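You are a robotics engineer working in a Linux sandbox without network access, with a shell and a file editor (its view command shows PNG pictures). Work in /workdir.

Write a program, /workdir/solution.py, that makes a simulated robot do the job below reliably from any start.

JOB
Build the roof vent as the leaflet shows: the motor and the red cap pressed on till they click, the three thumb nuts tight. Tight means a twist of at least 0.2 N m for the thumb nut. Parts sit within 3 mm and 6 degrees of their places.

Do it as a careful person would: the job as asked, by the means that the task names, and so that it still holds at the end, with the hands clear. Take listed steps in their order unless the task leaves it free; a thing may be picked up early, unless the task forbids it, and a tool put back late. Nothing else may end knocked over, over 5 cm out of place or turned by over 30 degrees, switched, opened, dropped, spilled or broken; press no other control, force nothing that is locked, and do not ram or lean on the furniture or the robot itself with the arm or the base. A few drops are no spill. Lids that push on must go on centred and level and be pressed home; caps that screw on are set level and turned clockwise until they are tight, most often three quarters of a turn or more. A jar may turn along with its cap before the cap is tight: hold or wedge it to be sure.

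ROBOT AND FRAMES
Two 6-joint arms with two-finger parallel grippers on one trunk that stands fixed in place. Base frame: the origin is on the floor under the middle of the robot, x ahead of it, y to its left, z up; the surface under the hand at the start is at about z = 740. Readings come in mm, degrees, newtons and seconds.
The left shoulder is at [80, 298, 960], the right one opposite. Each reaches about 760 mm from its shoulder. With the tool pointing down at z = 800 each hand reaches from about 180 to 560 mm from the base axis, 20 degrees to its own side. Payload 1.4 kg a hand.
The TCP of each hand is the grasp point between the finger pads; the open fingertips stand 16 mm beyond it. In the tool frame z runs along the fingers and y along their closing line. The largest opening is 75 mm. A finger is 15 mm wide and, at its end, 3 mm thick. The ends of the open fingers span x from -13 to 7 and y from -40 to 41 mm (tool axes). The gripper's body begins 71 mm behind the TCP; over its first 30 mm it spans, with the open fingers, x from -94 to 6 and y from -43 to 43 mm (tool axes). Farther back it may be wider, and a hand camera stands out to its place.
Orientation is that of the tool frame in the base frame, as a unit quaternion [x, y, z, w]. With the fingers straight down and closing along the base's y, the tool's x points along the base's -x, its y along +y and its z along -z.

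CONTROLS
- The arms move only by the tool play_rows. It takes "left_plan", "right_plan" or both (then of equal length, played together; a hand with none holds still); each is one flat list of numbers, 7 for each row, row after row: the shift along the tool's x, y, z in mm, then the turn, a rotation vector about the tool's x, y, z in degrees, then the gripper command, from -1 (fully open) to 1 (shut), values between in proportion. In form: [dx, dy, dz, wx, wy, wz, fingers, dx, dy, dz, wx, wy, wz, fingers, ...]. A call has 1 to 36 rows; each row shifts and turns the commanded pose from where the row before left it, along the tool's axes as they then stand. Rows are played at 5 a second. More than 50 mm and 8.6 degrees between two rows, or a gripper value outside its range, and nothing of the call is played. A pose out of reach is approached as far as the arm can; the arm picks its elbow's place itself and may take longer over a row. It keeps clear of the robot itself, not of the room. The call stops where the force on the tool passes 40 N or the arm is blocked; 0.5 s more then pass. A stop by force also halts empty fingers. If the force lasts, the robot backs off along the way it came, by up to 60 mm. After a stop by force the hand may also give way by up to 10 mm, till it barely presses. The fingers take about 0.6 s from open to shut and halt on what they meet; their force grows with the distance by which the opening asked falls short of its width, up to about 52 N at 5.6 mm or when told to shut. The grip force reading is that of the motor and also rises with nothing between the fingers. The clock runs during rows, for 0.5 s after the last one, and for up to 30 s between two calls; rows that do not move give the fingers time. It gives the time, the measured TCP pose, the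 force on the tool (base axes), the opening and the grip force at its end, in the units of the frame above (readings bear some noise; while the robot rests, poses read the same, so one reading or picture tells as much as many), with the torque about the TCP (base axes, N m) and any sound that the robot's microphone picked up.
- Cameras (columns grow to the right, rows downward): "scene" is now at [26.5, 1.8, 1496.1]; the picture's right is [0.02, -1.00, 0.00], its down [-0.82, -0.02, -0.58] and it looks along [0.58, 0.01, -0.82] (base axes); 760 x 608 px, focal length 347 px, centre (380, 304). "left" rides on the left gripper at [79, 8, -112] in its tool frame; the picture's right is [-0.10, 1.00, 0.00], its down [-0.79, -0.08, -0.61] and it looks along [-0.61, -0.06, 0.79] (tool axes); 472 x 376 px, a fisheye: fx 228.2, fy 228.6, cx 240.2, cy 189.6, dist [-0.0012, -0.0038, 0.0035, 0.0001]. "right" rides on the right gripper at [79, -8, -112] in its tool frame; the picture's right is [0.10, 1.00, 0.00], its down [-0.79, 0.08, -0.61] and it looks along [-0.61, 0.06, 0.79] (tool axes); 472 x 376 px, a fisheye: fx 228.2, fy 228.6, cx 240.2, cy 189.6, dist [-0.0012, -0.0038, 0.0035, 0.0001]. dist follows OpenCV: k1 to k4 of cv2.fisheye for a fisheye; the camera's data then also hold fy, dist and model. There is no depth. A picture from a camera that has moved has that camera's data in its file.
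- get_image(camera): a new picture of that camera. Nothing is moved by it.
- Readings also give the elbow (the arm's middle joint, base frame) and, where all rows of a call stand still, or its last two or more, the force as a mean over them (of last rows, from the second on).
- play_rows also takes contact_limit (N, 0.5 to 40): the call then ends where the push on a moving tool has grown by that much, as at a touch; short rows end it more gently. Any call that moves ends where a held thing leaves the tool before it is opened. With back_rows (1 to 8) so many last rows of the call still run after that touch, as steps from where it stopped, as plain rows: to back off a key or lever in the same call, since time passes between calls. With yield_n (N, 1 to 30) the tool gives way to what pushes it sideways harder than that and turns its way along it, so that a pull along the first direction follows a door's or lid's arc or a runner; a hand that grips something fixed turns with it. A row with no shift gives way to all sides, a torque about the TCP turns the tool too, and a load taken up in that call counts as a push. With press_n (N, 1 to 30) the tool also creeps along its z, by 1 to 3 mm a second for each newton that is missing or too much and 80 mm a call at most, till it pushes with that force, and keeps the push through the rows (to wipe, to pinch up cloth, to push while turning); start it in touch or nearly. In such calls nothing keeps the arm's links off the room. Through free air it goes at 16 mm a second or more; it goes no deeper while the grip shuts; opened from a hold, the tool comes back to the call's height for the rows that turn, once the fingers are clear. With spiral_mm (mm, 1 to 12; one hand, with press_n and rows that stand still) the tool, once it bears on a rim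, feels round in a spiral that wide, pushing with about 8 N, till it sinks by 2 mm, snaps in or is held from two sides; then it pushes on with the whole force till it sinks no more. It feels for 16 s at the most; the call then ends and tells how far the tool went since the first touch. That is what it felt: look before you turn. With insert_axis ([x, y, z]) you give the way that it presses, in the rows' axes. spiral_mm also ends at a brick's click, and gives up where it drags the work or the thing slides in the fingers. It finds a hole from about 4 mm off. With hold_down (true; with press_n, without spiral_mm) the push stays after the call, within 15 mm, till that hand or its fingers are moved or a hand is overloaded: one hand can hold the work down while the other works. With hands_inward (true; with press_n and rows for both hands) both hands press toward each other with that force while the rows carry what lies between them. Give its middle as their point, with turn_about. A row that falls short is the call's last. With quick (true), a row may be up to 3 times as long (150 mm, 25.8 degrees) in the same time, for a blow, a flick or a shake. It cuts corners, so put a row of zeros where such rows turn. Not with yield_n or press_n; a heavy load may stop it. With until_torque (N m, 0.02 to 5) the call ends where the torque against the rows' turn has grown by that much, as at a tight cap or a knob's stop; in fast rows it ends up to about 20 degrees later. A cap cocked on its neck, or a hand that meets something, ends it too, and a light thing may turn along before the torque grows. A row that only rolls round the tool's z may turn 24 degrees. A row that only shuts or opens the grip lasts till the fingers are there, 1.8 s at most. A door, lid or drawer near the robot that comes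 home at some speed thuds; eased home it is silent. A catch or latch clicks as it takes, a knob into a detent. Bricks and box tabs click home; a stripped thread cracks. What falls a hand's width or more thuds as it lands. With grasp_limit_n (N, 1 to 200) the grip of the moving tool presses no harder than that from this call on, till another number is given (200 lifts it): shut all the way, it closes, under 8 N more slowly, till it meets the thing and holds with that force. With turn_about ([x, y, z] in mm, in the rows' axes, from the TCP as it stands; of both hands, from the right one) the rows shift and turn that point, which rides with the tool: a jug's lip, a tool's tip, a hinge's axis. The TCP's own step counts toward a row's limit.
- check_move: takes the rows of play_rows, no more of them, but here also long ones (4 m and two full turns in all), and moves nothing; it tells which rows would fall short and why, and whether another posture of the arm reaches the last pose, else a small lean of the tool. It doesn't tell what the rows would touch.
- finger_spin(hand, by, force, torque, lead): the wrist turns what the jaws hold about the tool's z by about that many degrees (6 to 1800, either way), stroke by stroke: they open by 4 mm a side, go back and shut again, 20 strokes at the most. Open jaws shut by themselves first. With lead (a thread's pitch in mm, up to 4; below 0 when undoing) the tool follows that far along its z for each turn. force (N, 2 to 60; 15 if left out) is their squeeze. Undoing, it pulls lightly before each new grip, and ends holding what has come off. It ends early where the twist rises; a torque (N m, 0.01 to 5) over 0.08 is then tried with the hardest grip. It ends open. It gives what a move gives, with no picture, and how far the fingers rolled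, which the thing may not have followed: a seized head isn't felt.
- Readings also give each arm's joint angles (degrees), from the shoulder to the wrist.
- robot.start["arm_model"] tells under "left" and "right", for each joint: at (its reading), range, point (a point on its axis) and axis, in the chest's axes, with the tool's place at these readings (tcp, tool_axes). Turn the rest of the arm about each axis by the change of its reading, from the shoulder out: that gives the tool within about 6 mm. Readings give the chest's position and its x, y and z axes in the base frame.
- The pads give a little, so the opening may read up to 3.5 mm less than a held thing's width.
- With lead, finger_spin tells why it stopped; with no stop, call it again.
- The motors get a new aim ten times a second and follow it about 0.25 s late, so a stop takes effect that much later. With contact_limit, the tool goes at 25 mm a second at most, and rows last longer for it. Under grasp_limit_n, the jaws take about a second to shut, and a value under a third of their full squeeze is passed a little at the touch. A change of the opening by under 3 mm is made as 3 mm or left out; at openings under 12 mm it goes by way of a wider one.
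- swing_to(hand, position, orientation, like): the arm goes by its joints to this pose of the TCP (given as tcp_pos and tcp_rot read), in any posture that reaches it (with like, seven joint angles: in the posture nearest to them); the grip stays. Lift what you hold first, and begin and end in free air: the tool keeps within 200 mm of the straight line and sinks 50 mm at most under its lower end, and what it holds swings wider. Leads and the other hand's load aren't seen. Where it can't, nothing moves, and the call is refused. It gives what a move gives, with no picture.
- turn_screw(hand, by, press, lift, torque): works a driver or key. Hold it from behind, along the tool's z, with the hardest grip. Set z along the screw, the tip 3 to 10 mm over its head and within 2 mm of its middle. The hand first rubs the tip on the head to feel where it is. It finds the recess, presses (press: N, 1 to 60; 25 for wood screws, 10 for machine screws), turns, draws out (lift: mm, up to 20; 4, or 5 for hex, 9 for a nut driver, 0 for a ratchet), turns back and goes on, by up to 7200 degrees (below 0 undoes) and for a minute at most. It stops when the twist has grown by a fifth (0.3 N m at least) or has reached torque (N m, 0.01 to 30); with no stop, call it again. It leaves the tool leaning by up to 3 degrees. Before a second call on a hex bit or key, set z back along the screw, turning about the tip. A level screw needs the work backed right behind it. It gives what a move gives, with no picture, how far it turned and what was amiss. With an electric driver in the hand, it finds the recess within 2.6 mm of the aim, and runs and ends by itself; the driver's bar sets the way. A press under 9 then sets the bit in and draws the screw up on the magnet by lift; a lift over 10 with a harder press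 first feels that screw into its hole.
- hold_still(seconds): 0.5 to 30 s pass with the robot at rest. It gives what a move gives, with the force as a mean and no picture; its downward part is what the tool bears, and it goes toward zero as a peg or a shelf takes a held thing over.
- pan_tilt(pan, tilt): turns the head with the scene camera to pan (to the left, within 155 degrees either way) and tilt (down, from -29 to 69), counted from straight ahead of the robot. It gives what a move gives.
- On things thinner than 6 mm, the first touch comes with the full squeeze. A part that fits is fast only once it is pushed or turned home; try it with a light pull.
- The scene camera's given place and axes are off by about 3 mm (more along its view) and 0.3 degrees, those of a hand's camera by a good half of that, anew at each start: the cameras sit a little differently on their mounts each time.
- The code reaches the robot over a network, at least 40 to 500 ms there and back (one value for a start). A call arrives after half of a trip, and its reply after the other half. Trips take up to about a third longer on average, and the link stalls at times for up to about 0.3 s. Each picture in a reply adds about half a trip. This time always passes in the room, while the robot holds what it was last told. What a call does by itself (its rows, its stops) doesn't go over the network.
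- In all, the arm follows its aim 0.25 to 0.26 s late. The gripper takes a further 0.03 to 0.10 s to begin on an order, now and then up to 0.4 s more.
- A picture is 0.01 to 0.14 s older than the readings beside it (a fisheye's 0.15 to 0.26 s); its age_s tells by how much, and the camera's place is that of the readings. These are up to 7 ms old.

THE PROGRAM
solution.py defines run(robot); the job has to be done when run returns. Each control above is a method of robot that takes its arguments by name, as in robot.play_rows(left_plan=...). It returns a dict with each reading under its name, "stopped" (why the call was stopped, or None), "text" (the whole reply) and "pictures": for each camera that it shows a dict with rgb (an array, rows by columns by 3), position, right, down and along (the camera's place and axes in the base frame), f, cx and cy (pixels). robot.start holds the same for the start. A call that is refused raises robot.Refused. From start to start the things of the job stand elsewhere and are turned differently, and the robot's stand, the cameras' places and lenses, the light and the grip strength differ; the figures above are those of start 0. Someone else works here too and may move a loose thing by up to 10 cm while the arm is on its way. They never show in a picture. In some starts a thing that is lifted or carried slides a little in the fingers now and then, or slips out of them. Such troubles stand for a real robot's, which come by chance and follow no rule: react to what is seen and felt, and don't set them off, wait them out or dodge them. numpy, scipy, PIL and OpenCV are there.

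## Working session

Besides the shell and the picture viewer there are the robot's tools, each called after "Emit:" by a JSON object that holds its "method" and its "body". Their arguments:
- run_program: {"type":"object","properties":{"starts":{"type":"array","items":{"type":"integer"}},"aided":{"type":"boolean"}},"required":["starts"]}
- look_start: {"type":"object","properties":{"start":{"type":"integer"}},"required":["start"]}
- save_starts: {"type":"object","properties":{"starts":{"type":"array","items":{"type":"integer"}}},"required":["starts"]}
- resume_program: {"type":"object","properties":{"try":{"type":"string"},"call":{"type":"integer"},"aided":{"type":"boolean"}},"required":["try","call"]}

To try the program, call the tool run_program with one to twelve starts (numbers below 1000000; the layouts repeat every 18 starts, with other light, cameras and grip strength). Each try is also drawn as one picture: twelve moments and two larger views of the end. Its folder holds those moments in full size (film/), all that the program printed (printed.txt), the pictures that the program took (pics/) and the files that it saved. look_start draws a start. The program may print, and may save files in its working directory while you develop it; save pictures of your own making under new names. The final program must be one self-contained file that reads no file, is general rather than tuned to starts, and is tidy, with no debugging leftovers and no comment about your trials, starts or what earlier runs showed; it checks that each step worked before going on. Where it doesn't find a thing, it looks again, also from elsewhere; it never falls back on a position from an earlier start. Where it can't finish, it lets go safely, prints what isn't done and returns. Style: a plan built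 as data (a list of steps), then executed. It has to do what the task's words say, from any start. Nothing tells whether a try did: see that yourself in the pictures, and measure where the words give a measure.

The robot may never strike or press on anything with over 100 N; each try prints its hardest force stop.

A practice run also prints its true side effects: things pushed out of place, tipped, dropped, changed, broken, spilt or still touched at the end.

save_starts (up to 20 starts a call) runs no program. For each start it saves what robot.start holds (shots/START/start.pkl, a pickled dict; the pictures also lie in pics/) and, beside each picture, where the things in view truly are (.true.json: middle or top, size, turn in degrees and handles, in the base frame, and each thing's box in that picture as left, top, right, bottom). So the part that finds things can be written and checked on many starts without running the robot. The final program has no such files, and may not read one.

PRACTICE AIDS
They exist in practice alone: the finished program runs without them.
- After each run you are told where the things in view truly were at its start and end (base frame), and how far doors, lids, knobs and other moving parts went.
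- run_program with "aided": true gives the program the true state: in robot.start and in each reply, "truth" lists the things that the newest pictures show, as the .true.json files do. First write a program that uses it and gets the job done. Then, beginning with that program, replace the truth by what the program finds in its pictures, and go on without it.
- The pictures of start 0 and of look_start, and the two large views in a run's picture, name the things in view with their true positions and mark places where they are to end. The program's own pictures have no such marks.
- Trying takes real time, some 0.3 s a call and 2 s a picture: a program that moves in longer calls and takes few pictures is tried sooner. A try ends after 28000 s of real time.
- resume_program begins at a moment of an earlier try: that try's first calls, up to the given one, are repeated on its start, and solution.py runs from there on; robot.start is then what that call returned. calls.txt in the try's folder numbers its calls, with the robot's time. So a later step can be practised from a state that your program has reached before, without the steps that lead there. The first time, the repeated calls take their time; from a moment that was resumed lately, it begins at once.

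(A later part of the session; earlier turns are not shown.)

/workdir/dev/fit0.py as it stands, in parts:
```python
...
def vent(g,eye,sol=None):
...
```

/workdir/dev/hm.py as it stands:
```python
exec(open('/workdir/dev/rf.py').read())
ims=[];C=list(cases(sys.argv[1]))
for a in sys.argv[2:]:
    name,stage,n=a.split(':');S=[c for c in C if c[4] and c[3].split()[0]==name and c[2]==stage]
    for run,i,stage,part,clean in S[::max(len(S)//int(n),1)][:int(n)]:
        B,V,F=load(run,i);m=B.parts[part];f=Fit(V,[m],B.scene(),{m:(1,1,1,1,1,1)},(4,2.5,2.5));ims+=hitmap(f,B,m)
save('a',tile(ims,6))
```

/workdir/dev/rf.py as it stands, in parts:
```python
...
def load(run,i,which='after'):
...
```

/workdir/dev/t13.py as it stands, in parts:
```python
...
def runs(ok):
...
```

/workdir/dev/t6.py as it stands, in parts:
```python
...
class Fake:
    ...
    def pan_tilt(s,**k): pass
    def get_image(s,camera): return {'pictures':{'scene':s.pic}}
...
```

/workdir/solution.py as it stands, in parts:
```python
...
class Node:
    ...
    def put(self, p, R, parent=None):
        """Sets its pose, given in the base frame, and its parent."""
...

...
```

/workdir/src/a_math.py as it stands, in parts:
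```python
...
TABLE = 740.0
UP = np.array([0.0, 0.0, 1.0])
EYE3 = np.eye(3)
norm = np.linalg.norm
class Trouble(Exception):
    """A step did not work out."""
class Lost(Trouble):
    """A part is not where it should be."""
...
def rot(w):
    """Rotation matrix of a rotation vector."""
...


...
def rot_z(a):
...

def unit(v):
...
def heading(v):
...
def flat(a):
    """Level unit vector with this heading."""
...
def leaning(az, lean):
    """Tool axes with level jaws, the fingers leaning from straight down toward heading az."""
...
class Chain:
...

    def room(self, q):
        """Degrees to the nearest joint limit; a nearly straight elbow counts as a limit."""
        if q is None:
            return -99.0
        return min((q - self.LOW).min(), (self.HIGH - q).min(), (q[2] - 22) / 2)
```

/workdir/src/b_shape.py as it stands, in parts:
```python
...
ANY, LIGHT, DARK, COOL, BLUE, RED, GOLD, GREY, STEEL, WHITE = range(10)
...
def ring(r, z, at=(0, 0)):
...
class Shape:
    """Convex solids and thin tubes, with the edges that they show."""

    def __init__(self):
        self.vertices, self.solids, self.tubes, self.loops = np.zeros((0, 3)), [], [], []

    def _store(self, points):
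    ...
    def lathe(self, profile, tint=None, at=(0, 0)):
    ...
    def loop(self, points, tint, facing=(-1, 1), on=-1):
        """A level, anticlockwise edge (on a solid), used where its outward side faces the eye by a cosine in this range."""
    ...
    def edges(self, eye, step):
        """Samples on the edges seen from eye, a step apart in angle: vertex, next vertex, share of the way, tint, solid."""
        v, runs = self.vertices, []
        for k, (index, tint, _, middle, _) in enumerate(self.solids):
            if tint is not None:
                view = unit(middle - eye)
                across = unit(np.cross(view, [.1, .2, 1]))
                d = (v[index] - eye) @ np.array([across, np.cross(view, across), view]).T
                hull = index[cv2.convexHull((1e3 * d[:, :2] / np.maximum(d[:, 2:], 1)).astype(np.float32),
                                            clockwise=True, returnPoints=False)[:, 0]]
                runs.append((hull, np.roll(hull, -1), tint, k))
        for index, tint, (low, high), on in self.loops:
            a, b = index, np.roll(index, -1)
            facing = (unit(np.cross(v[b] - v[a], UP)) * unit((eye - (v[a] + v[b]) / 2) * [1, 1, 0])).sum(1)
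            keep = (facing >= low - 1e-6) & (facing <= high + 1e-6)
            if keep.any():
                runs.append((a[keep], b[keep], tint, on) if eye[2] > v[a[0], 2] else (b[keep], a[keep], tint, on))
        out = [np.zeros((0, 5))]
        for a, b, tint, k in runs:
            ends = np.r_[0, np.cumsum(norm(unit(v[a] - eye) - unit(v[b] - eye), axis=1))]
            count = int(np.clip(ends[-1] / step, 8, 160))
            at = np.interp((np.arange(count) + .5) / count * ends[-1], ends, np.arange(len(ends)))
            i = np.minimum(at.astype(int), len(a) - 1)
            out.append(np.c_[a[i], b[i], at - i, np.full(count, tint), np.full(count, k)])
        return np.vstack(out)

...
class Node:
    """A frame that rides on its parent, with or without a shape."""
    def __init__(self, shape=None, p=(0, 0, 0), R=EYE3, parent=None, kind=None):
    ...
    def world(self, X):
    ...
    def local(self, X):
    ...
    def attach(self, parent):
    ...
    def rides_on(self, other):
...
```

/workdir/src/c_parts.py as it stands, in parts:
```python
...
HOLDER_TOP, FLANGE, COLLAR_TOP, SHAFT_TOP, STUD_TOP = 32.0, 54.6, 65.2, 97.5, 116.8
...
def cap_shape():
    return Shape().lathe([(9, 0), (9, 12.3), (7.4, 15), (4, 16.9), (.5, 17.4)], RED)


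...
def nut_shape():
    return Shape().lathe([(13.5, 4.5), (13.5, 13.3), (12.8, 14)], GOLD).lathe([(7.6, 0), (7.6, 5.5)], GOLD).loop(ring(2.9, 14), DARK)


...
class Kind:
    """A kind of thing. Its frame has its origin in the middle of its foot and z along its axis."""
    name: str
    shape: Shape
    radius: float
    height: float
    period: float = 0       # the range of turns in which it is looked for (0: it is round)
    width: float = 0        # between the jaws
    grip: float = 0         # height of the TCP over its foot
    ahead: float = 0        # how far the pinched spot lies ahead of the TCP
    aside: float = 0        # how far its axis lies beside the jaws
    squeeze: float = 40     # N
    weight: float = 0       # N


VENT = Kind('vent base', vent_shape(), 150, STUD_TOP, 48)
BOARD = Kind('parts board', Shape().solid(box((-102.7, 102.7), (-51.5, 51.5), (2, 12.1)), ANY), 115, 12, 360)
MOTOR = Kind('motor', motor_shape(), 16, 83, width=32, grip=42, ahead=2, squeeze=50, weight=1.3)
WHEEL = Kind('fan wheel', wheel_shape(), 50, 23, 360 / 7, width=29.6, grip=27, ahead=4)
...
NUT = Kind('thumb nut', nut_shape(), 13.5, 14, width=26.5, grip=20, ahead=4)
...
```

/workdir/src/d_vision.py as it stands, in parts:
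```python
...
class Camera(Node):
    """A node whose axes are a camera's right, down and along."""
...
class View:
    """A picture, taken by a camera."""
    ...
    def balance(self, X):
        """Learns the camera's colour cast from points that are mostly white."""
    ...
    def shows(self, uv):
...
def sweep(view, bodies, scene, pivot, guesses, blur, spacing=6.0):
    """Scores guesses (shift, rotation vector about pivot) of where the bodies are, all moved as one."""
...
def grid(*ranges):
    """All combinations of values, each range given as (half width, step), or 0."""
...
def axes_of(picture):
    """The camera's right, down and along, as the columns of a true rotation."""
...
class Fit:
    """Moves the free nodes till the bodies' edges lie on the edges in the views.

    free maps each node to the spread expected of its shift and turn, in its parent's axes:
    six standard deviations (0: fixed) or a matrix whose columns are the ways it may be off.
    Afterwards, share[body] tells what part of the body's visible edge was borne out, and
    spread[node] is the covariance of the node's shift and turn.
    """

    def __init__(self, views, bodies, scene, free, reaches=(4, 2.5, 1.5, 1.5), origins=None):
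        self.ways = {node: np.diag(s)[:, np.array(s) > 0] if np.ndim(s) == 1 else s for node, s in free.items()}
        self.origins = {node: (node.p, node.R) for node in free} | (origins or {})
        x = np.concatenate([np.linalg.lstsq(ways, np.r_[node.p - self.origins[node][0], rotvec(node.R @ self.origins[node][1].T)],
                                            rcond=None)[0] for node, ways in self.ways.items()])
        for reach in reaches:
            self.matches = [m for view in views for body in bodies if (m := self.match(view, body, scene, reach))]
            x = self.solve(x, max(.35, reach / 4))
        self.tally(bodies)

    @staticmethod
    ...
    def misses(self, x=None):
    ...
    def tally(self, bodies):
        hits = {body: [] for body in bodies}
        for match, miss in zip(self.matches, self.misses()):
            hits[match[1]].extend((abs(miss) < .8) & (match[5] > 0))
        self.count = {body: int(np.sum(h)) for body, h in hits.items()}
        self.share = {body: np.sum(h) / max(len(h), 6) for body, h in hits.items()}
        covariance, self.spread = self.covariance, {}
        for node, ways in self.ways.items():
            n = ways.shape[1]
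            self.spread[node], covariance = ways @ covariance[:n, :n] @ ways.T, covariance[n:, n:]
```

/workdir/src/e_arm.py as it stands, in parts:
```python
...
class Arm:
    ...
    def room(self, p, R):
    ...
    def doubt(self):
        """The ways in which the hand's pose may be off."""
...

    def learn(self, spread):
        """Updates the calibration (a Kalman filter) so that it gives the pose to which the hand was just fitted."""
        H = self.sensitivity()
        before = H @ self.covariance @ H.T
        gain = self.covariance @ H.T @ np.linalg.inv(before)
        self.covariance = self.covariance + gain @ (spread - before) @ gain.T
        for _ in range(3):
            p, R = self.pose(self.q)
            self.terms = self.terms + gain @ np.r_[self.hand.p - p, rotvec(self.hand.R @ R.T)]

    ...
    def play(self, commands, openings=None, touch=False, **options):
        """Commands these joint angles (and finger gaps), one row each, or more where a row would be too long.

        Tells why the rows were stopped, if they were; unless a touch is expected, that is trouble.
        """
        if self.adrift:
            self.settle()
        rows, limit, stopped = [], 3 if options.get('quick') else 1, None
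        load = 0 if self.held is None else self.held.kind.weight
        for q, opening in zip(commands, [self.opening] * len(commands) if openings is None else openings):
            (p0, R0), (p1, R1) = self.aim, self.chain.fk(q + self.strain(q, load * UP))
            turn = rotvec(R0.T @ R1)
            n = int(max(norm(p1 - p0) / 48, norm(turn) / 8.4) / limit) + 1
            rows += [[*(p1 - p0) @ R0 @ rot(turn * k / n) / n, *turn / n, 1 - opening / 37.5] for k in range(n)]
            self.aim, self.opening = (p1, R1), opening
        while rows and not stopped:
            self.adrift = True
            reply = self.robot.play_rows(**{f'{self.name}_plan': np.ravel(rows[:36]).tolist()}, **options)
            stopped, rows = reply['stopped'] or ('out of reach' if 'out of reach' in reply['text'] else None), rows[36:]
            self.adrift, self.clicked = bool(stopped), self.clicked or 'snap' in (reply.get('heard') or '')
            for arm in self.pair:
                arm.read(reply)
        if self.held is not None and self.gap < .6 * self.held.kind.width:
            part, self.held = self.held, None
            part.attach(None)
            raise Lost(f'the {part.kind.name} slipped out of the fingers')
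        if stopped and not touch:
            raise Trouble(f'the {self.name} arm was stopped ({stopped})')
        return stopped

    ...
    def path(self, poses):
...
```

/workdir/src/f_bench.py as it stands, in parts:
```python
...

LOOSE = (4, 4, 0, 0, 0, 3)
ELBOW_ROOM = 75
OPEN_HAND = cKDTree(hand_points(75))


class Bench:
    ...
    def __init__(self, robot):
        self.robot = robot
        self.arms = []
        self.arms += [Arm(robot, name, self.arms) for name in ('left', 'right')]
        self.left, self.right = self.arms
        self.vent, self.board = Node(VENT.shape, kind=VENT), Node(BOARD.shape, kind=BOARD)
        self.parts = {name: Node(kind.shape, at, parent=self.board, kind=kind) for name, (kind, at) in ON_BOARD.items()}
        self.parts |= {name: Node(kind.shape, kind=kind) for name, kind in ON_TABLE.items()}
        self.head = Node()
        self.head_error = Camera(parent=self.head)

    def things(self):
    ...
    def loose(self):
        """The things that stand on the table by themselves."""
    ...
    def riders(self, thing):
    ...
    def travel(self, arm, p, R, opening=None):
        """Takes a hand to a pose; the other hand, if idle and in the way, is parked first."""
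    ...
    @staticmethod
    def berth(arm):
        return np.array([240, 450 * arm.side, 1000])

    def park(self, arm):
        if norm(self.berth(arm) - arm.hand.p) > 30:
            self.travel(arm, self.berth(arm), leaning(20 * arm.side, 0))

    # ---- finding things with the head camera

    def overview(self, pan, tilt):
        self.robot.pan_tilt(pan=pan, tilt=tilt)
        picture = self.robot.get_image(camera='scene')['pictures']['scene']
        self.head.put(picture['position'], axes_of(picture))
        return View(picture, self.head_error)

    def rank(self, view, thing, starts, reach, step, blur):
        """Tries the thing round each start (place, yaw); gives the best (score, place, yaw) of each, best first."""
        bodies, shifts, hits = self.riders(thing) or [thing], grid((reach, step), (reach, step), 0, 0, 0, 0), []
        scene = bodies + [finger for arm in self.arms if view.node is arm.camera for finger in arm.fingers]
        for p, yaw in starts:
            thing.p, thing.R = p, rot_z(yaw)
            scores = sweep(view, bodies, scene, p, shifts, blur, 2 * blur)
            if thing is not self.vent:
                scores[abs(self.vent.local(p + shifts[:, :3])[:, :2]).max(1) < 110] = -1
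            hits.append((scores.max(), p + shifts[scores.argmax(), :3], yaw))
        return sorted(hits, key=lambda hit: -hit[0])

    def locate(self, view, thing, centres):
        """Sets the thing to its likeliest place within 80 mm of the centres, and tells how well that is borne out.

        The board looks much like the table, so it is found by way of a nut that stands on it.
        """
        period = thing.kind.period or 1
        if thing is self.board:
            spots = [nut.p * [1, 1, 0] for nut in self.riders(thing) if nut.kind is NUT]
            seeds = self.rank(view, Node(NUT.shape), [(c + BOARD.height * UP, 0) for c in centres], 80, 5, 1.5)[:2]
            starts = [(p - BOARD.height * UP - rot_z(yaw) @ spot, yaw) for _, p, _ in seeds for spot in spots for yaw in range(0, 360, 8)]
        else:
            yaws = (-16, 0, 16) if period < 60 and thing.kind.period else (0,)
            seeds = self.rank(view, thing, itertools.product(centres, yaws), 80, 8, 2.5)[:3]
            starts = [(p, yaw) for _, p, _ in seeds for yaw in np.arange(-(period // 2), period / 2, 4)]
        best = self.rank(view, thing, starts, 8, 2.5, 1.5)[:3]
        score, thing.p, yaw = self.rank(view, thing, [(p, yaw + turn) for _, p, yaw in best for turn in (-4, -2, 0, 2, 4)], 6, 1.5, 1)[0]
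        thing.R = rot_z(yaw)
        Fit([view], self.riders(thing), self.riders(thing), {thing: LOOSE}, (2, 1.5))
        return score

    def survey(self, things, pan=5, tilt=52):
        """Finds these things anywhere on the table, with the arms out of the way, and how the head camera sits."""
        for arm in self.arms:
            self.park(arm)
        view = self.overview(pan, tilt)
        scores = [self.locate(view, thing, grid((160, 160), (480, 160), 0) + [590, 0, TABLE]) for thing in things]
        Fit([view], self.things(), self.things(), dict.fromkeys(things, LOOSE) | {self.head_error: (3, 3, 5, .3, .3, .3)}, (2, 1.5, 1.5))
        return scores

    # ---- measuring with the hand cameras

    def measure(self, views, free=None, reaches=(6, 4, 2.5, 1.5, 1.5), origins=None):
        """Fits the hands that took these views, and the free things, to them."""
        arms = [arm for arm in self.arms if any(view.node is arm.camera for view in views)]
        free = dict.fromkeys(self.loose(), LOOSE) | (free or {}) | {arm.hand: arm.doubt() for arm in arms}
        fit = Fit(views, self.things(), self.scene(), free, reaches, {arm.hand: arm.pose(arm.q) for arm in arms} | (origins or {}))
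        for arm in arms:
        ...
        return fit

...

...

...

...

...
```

View /workdir/v/a.png

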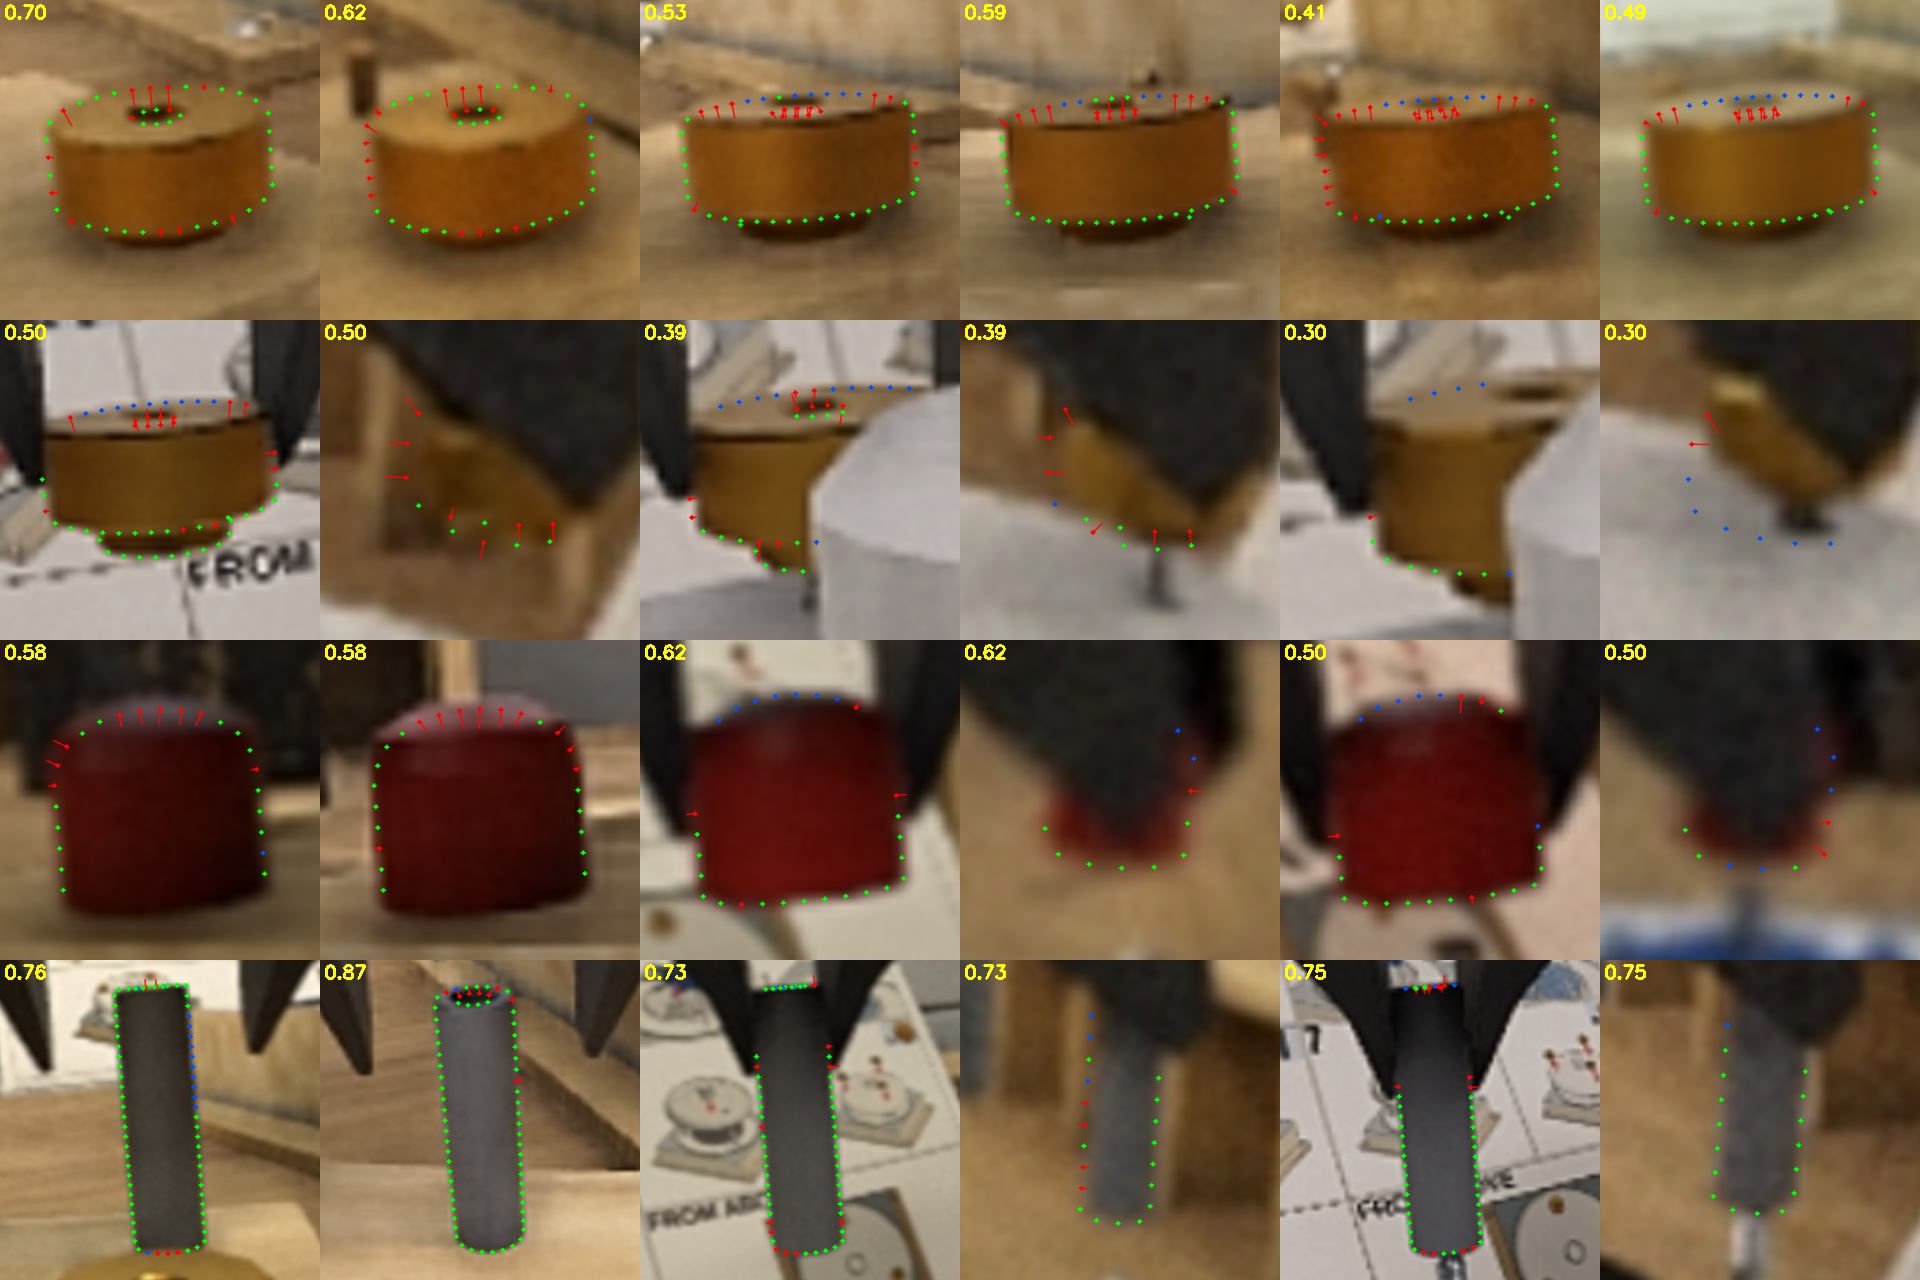

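```bash
cd /workdir && python - <<'E'
import sys;sys.path.insert(0,'dev');from sub import *
sub('src/b_shape.py',[("""    def __init__(self):
        self.vertices, self.solids, self.tubes, self.loops = np.zeros((0, 3)), [], [], []
""","""    def __init__(self, gloss=np.inf):
        self.vertices, self.solids, self.tubes, self.loops = np.zeros((0, 3)), [], [], []
        self.gloss = gloss      # over this height it mirrors the room when seen from the side
"""),
("""                runs.append((hull, np.roll(hull, -1), tint, k))
""","""                a, b = hull, np.roll(hull, -1)
                keep = (np.minimum(v[a, 2], v[b, 2]) < self.gloss) | (view[2] < -.3)
                runs.append((a[keep], b[keep], tint, k))
"""),
("""            if keep.any():
""","""            edge_on = keep.all() and np.ptp(unit(v[a] - eye)[:, 2]) < 1.3 * step
            if keep.any() and not edge_on:
""")])
sub('src/c_parts.py',[("return Shape().lathe([(9, 0)","return Shape(gloss=14).lathe([(9, 0)"),
("""    return Shape().lathe([(13.5, 4.5), (13.5, 13.3), (12.8, 14)], GOLD).lathe([(7.6, 0), (7.6, 5.5)], GOLD).loop(ring(2.9, 14), DARK)
""","""    nut = Shape(gloss=13).lathe([(13.5, 4.5), (13.5, 13.3), (12.8, 14)], GOLD)
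    return nut.lathe([(7.6, 0), (7.6, 5.5)], GOLD).loop(ring(2.9, 14), DARK)
""")])
E
python dev/hm.py '024_start1*' wheel:pick2:2 wheel:sight:2 screen:sight:3 sleeve:inspect:3 motor:sight:1 motor:inspect:1 screen:inspect:1
```

```text
(no output)
```

View /workdir/v/a.png

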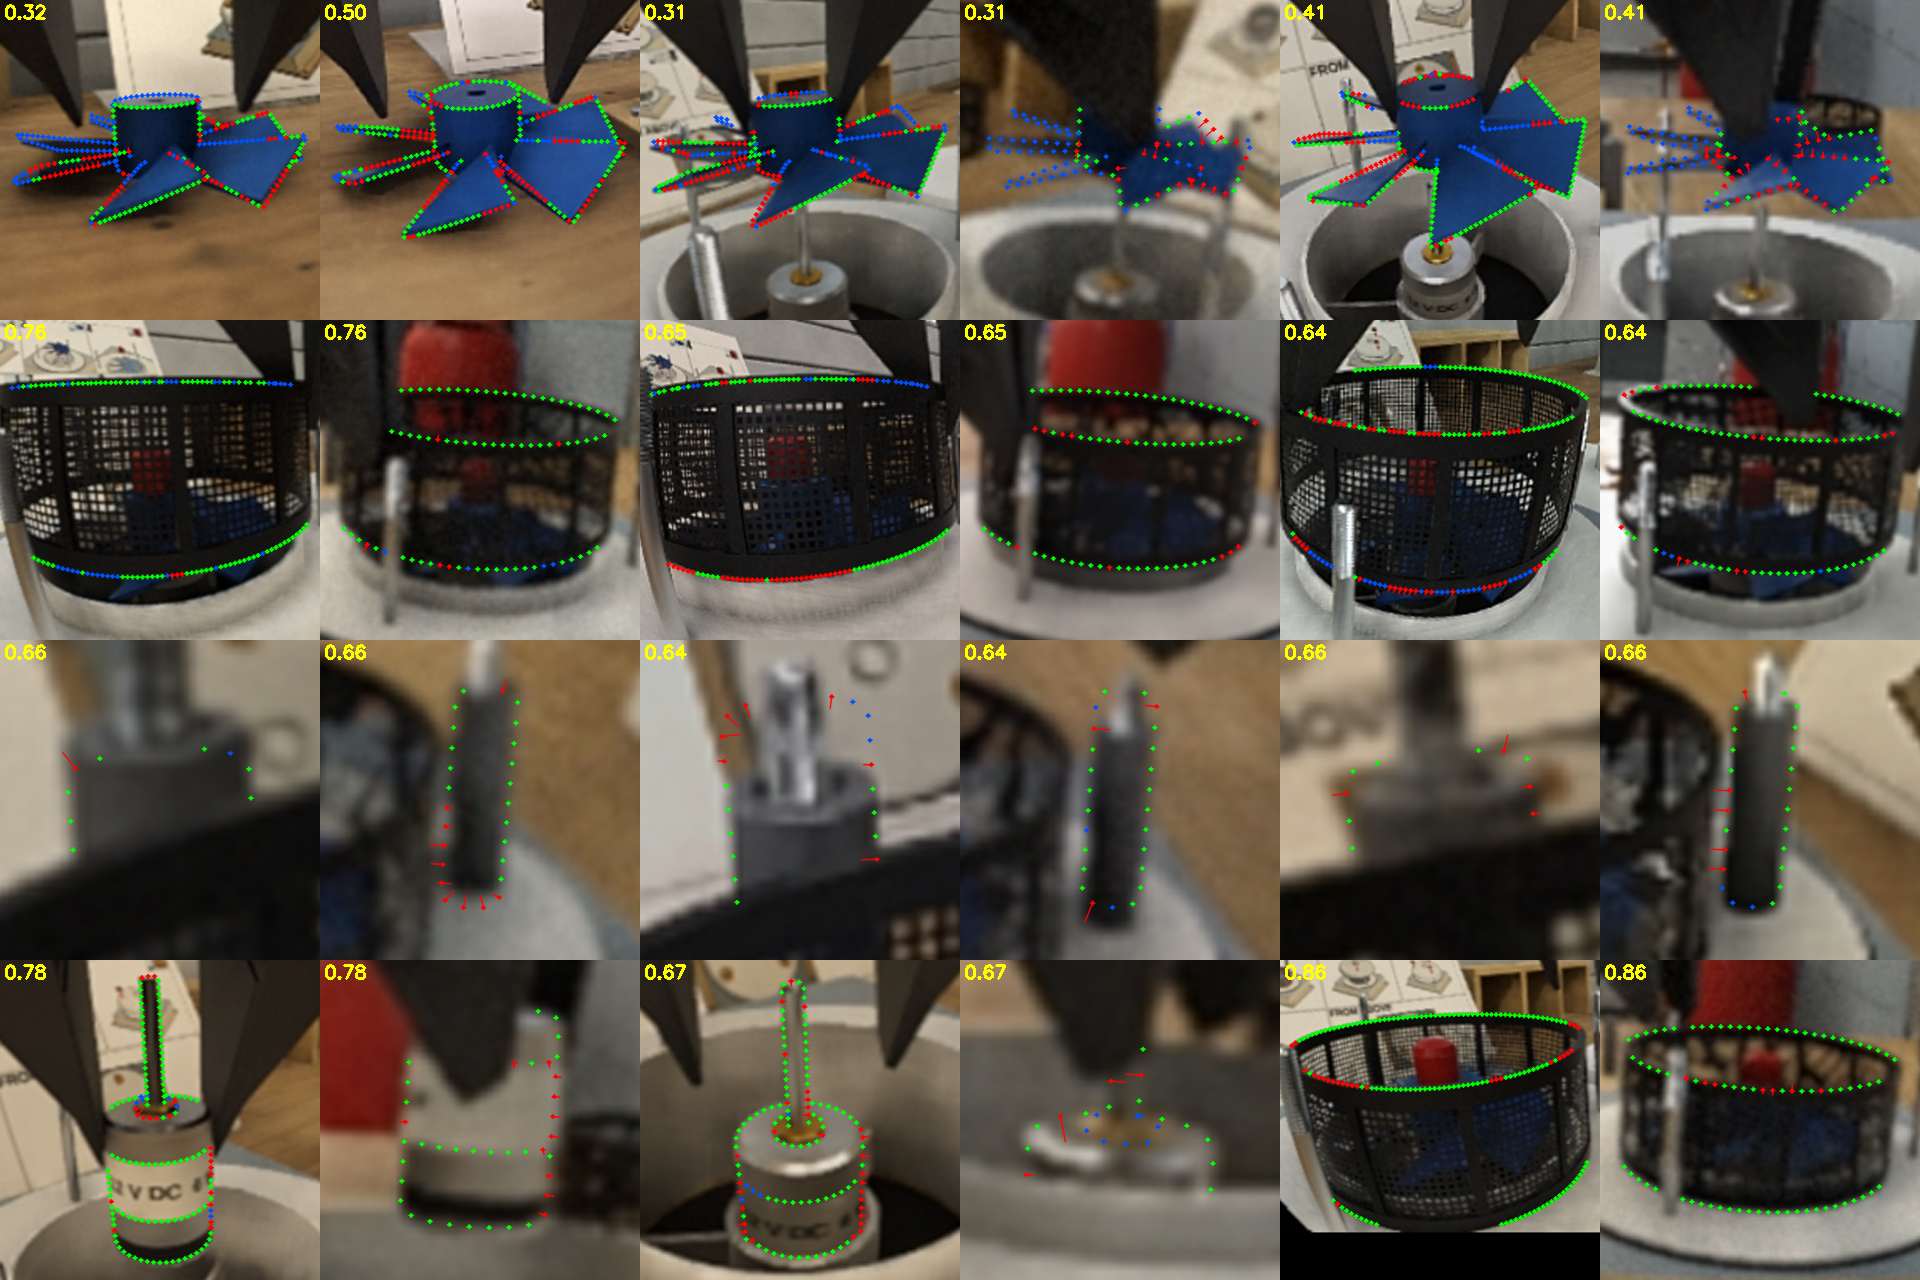

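```bash
cd /workdir && python - <<'E'
import sys;sys.path.insert(0,'dev');from sub import *
cut('src/a_math.py','    def room(self, q):',None,'''    def room(self, q):
        """Degrees to the nearest joint limit; every 2.5 mm that the arm can still stretch count as one."""
        if q is None:
            return -99.0
        stretch = max(q[2] - 13.8, 0) ** 2 / 50
        return min((q - self.LOW).min(), (self.HIGH - q).min(), (stretch - 5) / 2.5)
''')
sub('src/c_parts.py',[("""    weight: float = 0       # N
""","""    weight: float = 0       # N

    def pinched(self, gap):
        \"\"\"Whether shut jaws with this gap hold it.\"\"\"
        return max(self.width - 4.5, .6) < gap < self.width + 2.5
""")])
sub('src/e_arm.py',[("if self.held is not None and self.gap < .6 * self.held.kind.width:","if self.held is not None and self.gap < max(self.held.kind.width - 8, .6):")])
sub('src/d_vision.py',[("""    Afterwards, share[body] tells what part of the body's visible edge was borne out, and
    spread[node] is the covariance of the node's shift and turn.
""","""    Afterwards, share[body] tells what part of the body's visible edge was borne out, merit
    rates the whole fit, and spread[node] is the covariance of the node's shift and turn.
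"""),
("""        hits = {body: [] for body in bodies}
        for match, miss in zip(self.matches, self.misses()):
            hits[match[1]].extend((abs(miss) < .8) & (match[5] > 0))
        self.count = {body: int(np.sum(h)) for body, h in hits.items()}
""","""        hits, self.merit = {body: [] for body in bodies}, 0
        for match, miss in zip(self.matches, self.misses()):
            hit = (abs(miss) < .8) & (match[5] > 0)
            hits[match[1]].extend(hit)
            self.merit += min(len(hit), 40) * (hit.mean() - .35)
        self.count = {body: len(h) for body, h in hits.items()}
"""),
("        self.tally(bodies)\n","        self.poses = {node: (node.p, node.R) for node in free}\n        self.tally(bodies)\n")])
sub('src/f_bench.py',[("""        self.head = Node()
        self.head_error = Camera(parent=self.head)
""","""        self.head = Camera()
"""),("LOOSE = (4, 4, 0, 0, 0, 3)\n","LOOSE = (4, 4, 0, 0, 0, 3)\nSTANDING = (.7, .7, .3, .5, .5, 0)\nGIVE = (1, 1, 2.5, .5, .5, .5)\n")])
cut('src/f_bench.py','    # ---- finding things with the head camera',None,'''    # ---- finding things

    def lookouts(self):
        """Views of the whole table: from the head, with the arms out of the way, and then from each hand."""
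        for arm in self.arms:
            self.park(arm)
        for pan, tilt in ((5, 52), (20, 44)):
            self.robot.pan_tilt(pan=pan, tilt=tilt)
            picture = self.robot.get_image(camera='scene')['pictures']['scene']
            self.head.put(picture['position'], axes_of(picture))
            yield View(picture, self.head)
        for arm in self.arms:
            self.travel(arm, np.array([520, 240 * arm.side, 1000]), leaning(0, 20), 75)
            yield arm.picture()
            self.park(arm)

    def footing(self, thing, X):
        """The height at which a thing would stand at each of these places, and whether it is free to stand there."""
        free = abs(self.vent.local(X)[:, :2]).max(1) > (0 if thing is self.vent else 110)
        if thing.kind.radius > 40:
            return np.full(len(X), TABLE), free
        for other in self.things():
            if other.kind is thing.kind and other is not thing:
                free &= norm((X - other.pose()[0])[:, :2], axis=1) > 2 * thing.kind.radius
        return TABLE + BOARD.height * (abs(self.board.local(X)[:, :2]) < [103, 52]).all(1), free

    def rank(self, view, thing, starts, reach, step, blur):
        """Tries the thing round each start (place, yaw); gives the best (score, place, yaw) of each, best first."""
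        bodies, shifts, hits = self.riders(thing) or [thing], grid((reach, step), (reach, step), 0, 0, 0, 0), []
        scene = bodies + [finger for arm in self.arms if view.node is arm.camera for finger in arm.fingers]
        for p, yaw in starts:
            thing.p, thing.R = p, rot_z(yaw)
            level, free = self.footing(thing, p + shifts[:, :3])
            shifts[:, 2] = level - p[2]
            scores = np.where(free, sweep(view, bodies, scene, p, shifts, blur, 2 * blur), -1)
            hits.append((scores.max(), p + shifts[scores.argmax(), :3], yaw))
        return sorted(hits, key=lambda hit: -hit[0])

    def locate(self, view, thing):
        """Sets the thing to its likeliest place on the table, and tells how well that is borne out.

        The board looks much like the table, so it is found by way of a nut that stands on it.
        """
        centres, period = grid((160, 160), (480, 160), 0) + [590, 0, TABLE], thing.kind.period or 1
        if thing is self.board:
            starts, spots = [(thing.p, heading(thing.R[:, 0]))], [nut.p * [1, 1, 0] for nut in self.riders(thing) if nut.kind is NUT]
            seeds = self.rank(view, Node(NUT.shape, kind=BOARD), itertools.product(centres, [0]), 80, 5, 1.5)[:2]
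            for (_, p, _), spot, yaw in itertools.product(seeds, spots, range(0, 360, 8)):
                ray = p - view.node.pose()[0]
                starts.append((p + ray / ray[2] * BOARD.height * [1, 1, 0] - rot_z(yaw) @ spot, yaw))
        else:
            yaws, coarse = (-16, 0, 16) if 1 < period < 60 else (0,), (8, 2.5) if thing.kind.radius > 40 else (4, 1.2)
            seeds = self.rank(view, thing, itertools.product(centres, yaws), 80, *coarse)[:3]
            starts = [(p, yaw) for _, p, _ in seeds for yaw in np.arange(-(period // 2), period / 2, 4)]
        best = self.rank(view, thing, starts, 8, 2.5, 1.5)[:3]
        score, thing.p, yaw = self.rank(view, thing, [(p, yaw + turn) for _, p, yaw in best for turn in (-4, -2, 0, 2, 4)], 6, 1.5, 1)[0]
        thing.R = rot_z(yaw)
        Fit([view], self.riders(thing), self.riders(thing), {thing: LOOSE}, (2, 1.5))
        if thing is self.vent:
            view.balance(thing.world(ring(88, FLANGE)))
        return score

    def find(self, things):
        """Finds these things anywhere on the table, from one lookout after another."""
        for view in self.lookouts():
            things = [thing for thing in things if self.locate(view, thing) < .25]
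            if not things:
                return
        raise Lost(f'the {things[0].kind.name} is nowhere to be seen')

    def search(self, part):
        """Finds a lost part again, and the other loose things as they stand now."""
        things = [thing for thing in self.loose() if thing is not part]
        if part.parent is not self.board:
            part.parent = None
            self.find([*things, part])
            return
        self.find(things)
        place = part.p
        part.attach(None)
        self.find([part])
        if norm((self.board.local(part.p) - place)[:2]) < 10:
            part.parent, part.p, part.R = self.board, place, EYE3

    # ---- measuring with the hand cameras

    def measure(self, views, free, guesses=({},), touching=None, reaches=(6, 4, 2.5, 1.5, 1.5)):
        """Fits the hands that took these views, and the free things, to them and to the vent.

        A guess gives nodes the poses to start from; a later guess counts only if it fits clearly
        better than the first. What a touching hand shows is not learnt: the arm gives under load.
        """
        arms = [arm for arm in self.arms if any(view.node is arm.camera for view in views)]
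        bodies = [thing for thing in self.things() if any(thing.rides_on(node) for node in (self.vent, *free))]
        first = {node: (node.p, node.R) for node in free} | {arm.hand: arm.pose(arm.q) for arm in arms}
        free = free | {arm.hand: np.hstack([arm.doubt(), np.diag(GIVE)]) if arm is touching else arm.doubt() for arm in arms}
        fits = []
        for guess in guesses:
            for node, pose in (first | guess).items():
                node.p, node.R = pose
            fits.append(Fit(views, bodies, self.scene(), free, reaches))
        fit = max(fits, key=lambda fit: fit.merit + 4 * (fit is fits[0]))
        for node, pose in fit.poses.items():
            node.p, node.R = pose
        for arm in arms:
            if arm is not touching:
                arm.learn(fit.spread[arm.hand])
        return fit

    def calibrate(self, arm):
        """Learns where the camera sits on the hand, and where the hand truly is, from views of the vent."""
        for k, (az, lean, back, height) in enumerate(((-30, 35, 70, 190), (-60, 50, 110, 165), (-5, 45, 60, 165))):
            az *= arm.side
            self.travel(arm, self.vent.p - back * flat(az) + height * UP, leaning(az, lean))
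            view = arm.picture()
            if k == 0:
                Fit([view], arm.fingers, [arm.hand, *arm.fingers], {arm.camera: (2, 2, 2, .15, .15, .15)}, (8, 6, 4, 3, 2, 1.5))
                for blur, reach, step in ((3.5, 8, 1), (2, 1.5, .5)):
                    eye, axes = arm.camera.pose()
                    guesses = grid(0, 0, 0, (reach, step), (reach, step), (min(reach, 6), 2 * step))
                    guesses[:, 3:] = guesses[:, 3:] @ axes.T
                    turn = rot(-guesses[sweep(view, self.things(), self.scene(), eye, guesses, blur, 9).argmax(), 3:])
                    arm.hand.put(eye + turn @ (arm.hand.p - eye), turn @ arm.hand.R)
                Fit([view], [self.vent], self.scene(), {arm.hand: arm.doubt()}, (8, 6, 4, 3, 2), {arm.hand: arm.pose(arm.q)})
                arm.learn()
                view.balance(self.vent.world(ring(88, FLANGE)))
            if self.measure([view], {}, reaches=(8, 6, 4, 3, 2, 1.5, 1.5)).share[self.vent] < .5:
                raise Trouble(f'the {arm.name} camera does not find the vent')

    def prepare(self):
        self.find([self.vent, *self.loose()])
        self.calibrate(self.right)
        self.park(self.right)
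        self.calibrate(self.left)

    def spot(self, arm, part, reach, least):
        """Measures a part that stands under the hand, within reach of its place; it is lost if too little of it shows."""
        view, thing = arm.picture(), self.board if part.parent is self.board else part
        free, guesses = {part: STANDING}, [{}]
        if thing.parent is None:
            pose, yaw = thing.pose(), heading(thing.R[:, 0])
            _, p, _ = self.rank(view, thing, [(thing.p, yaw)], reach, 2.5, 2)[0]
            turns = grid((thing.kind.period % 360 / 2, 2))[:, 0] if thing is not self.board else range(-6, 7, 2)
            _, p, yaw = self.rank(view, thing, [(p, yaw + turn) for turn in turns], 3, 1.5, 1.2)[0]
            thing.p, thing.R = pose
            free[thing], guesses = LOOSE, [{}, {thing: (p, rot_z(yaw))}]
        if self.measure([view], free, guesses).share[part] < least:
            raise Lost(f'the {part.kind.name} is not where it was')
''')
sub('src/e_arm.py',[('''    def learn(self, spread):
        """Updates the calibration (a Kalman filter) so that it gives the pose to which the hand was just fitted."""
''','''    def learn(self, spread=None):
        """Updates the calibration (a Kalman filter) so that it gives the pose to which the hand was just fitted."""
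'''),("        self.covariance = self.covariance + gain @ (spread - before) @ gain.T\n","        if spread is not None:\n            self.covariance = self.covariance + gain @ (spread - before) @ gain.T\n")])
E
cat dev/dry.py; sed -n 1,30p dev/t13.py
```

```text
exec(open('/workdir/dev/lib.py').read())
import json,collections
class Fake:
    class Refused(Exception): pass
    def __init__(s,k):
        s.start=pickle.load(open(f'/workdir/shots/{k}/start.pkl','rb'));s.r={a:b for a,b in s.start.items() if a!='pictures'};s.rows=0;s.calls=0;s.worst={}
    def play_rows(s,**k):
        A=next(a for a in B.arms if a.name+'_plan' in k);rows=np.reshape(k[A.name+'_plan'],(-1,7));s.rows+=len(rows);s.calls+=1
        p,R=np.array(s.r[A.name+'_tcp_pos']),Rotation.from_quat(s.r[A.name+'_tcp_rot']).as_matrix()
        who=[]
        for r in rows:
            p=p+R@r[:3];R=R@rot(r[3:6]);gap=37.5*(1-r[6])
        q=A.chain.ik(p,R)
        if q is None: print('NO IK',cur.part,who);q=A.q
        if 'wiggle' in who or 'pulse' in who or 'chase' in who or 'until_torque' in k: pass
        w=B.parts[cur.part].kind.width if cur else 0
        s.r.update({A.name+'_tcp_pos':p,A.name+'_tcp_rot':Rotation.from_matrix(R).as_quat(),A.name+'_joint angles':np.insert(q,2,0),A.name+'_finger_gap':max(gap,w),'stopped':None,'text':'','heard':'snap'})
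        if 'until_torque' in k:
            n=B.parts[cur.part];n.p=n.p-2*UP*(n.p[2]>111)
            if n.p[2]<=111: s.r['stopped']='torque'
        return s.r
    def swing_to(s,**k): return s.r
import inspect
class FF: share=collections.defaultdict(lambda:1)
Bench.measure=lambda *a,**k:FF;Arm.picture=lambda s:None;Bench.spot=lambda *a:None;Fitter.sight=lambda *a:FF
Arm.trim=lambda s,p,R,*a,**k:s.play([s.solve(p,R)])
Arm.wiggle=lambda s,*a:s.play([s.solve(s.hand.p-(1 if s.held.kind is NUT else 5)*UP,s.hand.R)])
def insp(s,arm,step): m=s.parts[step.part];m.p=np.array([*step.axis[:2],step.seat+6*(m.kind is NUT)])
Fitter.inspect=insp;Fitter.thread=lambda s,a,st:a.play([a.solve(*s.choose_stroke(a,st)[1].pose(NUT,a.held.pose()[0]))]);oc=Arm.chase;Arm.chase=lambda s,qs,press=0:list(qs)
om=Arm.move
def mv(A,w,step=40,opening=None,touch=False):
    who=[];f=sys._getframe(1)
    while f: who.append(f.f_code.co_name);f=f.f_back
    key=(cur.part if cur else 'cal',[w for w in who if w not in('go','travel','lift')][0]);W=robot.worst
    for q in A.course(w,12):
        p,R=A.pose(q);c=B.clearance(p,R,opening or A.gap,[B.parts[cur.part]] if cur else []);d=B.apart((p,R),B.other(A).hand.pose())
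        if c<2.5: W[key]=round(float(min(c,W.get(key,99))),1)
        if d<55: W[key+('hand',)]=round(min(d,W.get(key+('hand',),99)))
    om(A,w,step,opening,touch)
Arm.move=mv
for K in (MOTOR,DOME): K.weight=0
og=Fitter.choose_grips
def cg(s,a,st): r=og(s,a,st);G[st.part]=a.name[0]+'%d/%d>%d'%(r[0].lean,r[0].az,r[1].az);return r
Fitter.choose_grips=cg
os_=Fitter.choose_stroke
def cs(s,a,st): r=os_(s,a,st);G['s'+st.part]='%d[%d,%d]'%(r[0].lean,r[0].az,r[1].az);return r
Fitter.choose_stroke=cs
for k in map(int,sys.argv[1:]):
    robot=Fake(k);B=Fitter(robot);cur=None;G={};t=time.time()
    T={}
    for c in ('scene','left','right'):
        T|={t['name']:t for t in json.load(open(f'/workdir/shots/{k}/pics/000_{c}.true.json'))['things']}
    B.vent.p=np.array([580,97 if k==13 else 0,740.])
    for n,m in (('parts board',B.board),('fan wheel',B.parts['wheel']),('fly screen',B.parts['screen']),('vent dome',B.parts['dome'])):
        if n not in T: print('no truth',n);m.p=np.array([450,250,740.]);m.R=rot_z(-85);continue
        m.p=np.r_[T[n]['centre'][:2],740];m.R=rot_z(T[n]['yaw']+(90 if n=='vent dome' else 0))
    for a in B.arms: B.park(a)
    for a in B.arms[::-1]:
        for az,lean,back,height in ((-30, 35, 70, 190), (-60, 50, 110, 165), (-5, 45, 60, 165)): B.travel(a,B.vent.p-back*flat(az*a.side)+height*UP,leaning(az*a.side,lean))
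        if a is B.right: B.park(a)
    for cur in build_plan():
        try:
            B.install(cur)
            if cur.fastening=='thread': B.screw_down(cur)
        except Trouble as e:
            import traceback;print('  FAIL',k,cur.part,e,[f.name for f in traceback.extract_tb(e.__traceback__)])
            for a in B.arms: a.held=None
            m=B.parts[cur.part];m.parent=B.vent;m.R=EYE3;insp(B,None,cur)
    B.withdraw()
    print(k,'rows',robot.rows,*[' '.join(a)+f'={b};' for a,b in robot.worst.items()])
exec(open('/workdir/dev/rf.py').read())
import glob
B,V,F=reload('017_start0',len(glob.glob('runs/017_start0/m0*.jpg')),'after')
print(B.vent.p,B.left.terms.round(1))
knob=Shape().lathe([(16.1, 31), (16.1, 55.3)]);D=B.parts['dome']
def runs(ok):
    out=[]
    for a in ok:
        if out and a==out[-1][1]+3: out[-1][1]=a
        else: out.append([a,a])
    return ''.join(str(o).replace(' ','') for o in out) or '-'
for A in B.arms[:1]:
  for k in range(3):
    foot=B.vent.world(STUDS[k]+113*UP)
    for lean in range(35,85,5):
        P={az:Grip(az,lean).pose(NUT,foot) for az in range(-150,151,3)}
        X={az:hand_points(40)@R.T+p for az,(p,R) in P.items()}
        print(k,lean,'reach',runs([az for az in P if A.room(*P[az])>3]),'knob',runs([az for az in P if A.room(*P[az])>3 and knob.distance(D.local(X[az]))>5]),'body',runs([az for az in P if A.room(*P[az])>3 and min(t.shape.distance(t.local(BODY_POINTS@P[az][1].T+P[az][0])) for t in (D,B.vent))>8]),'low',round((BODY_POINTS@P[0][1].T+P[0][0])[:,2].min()-740))
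```

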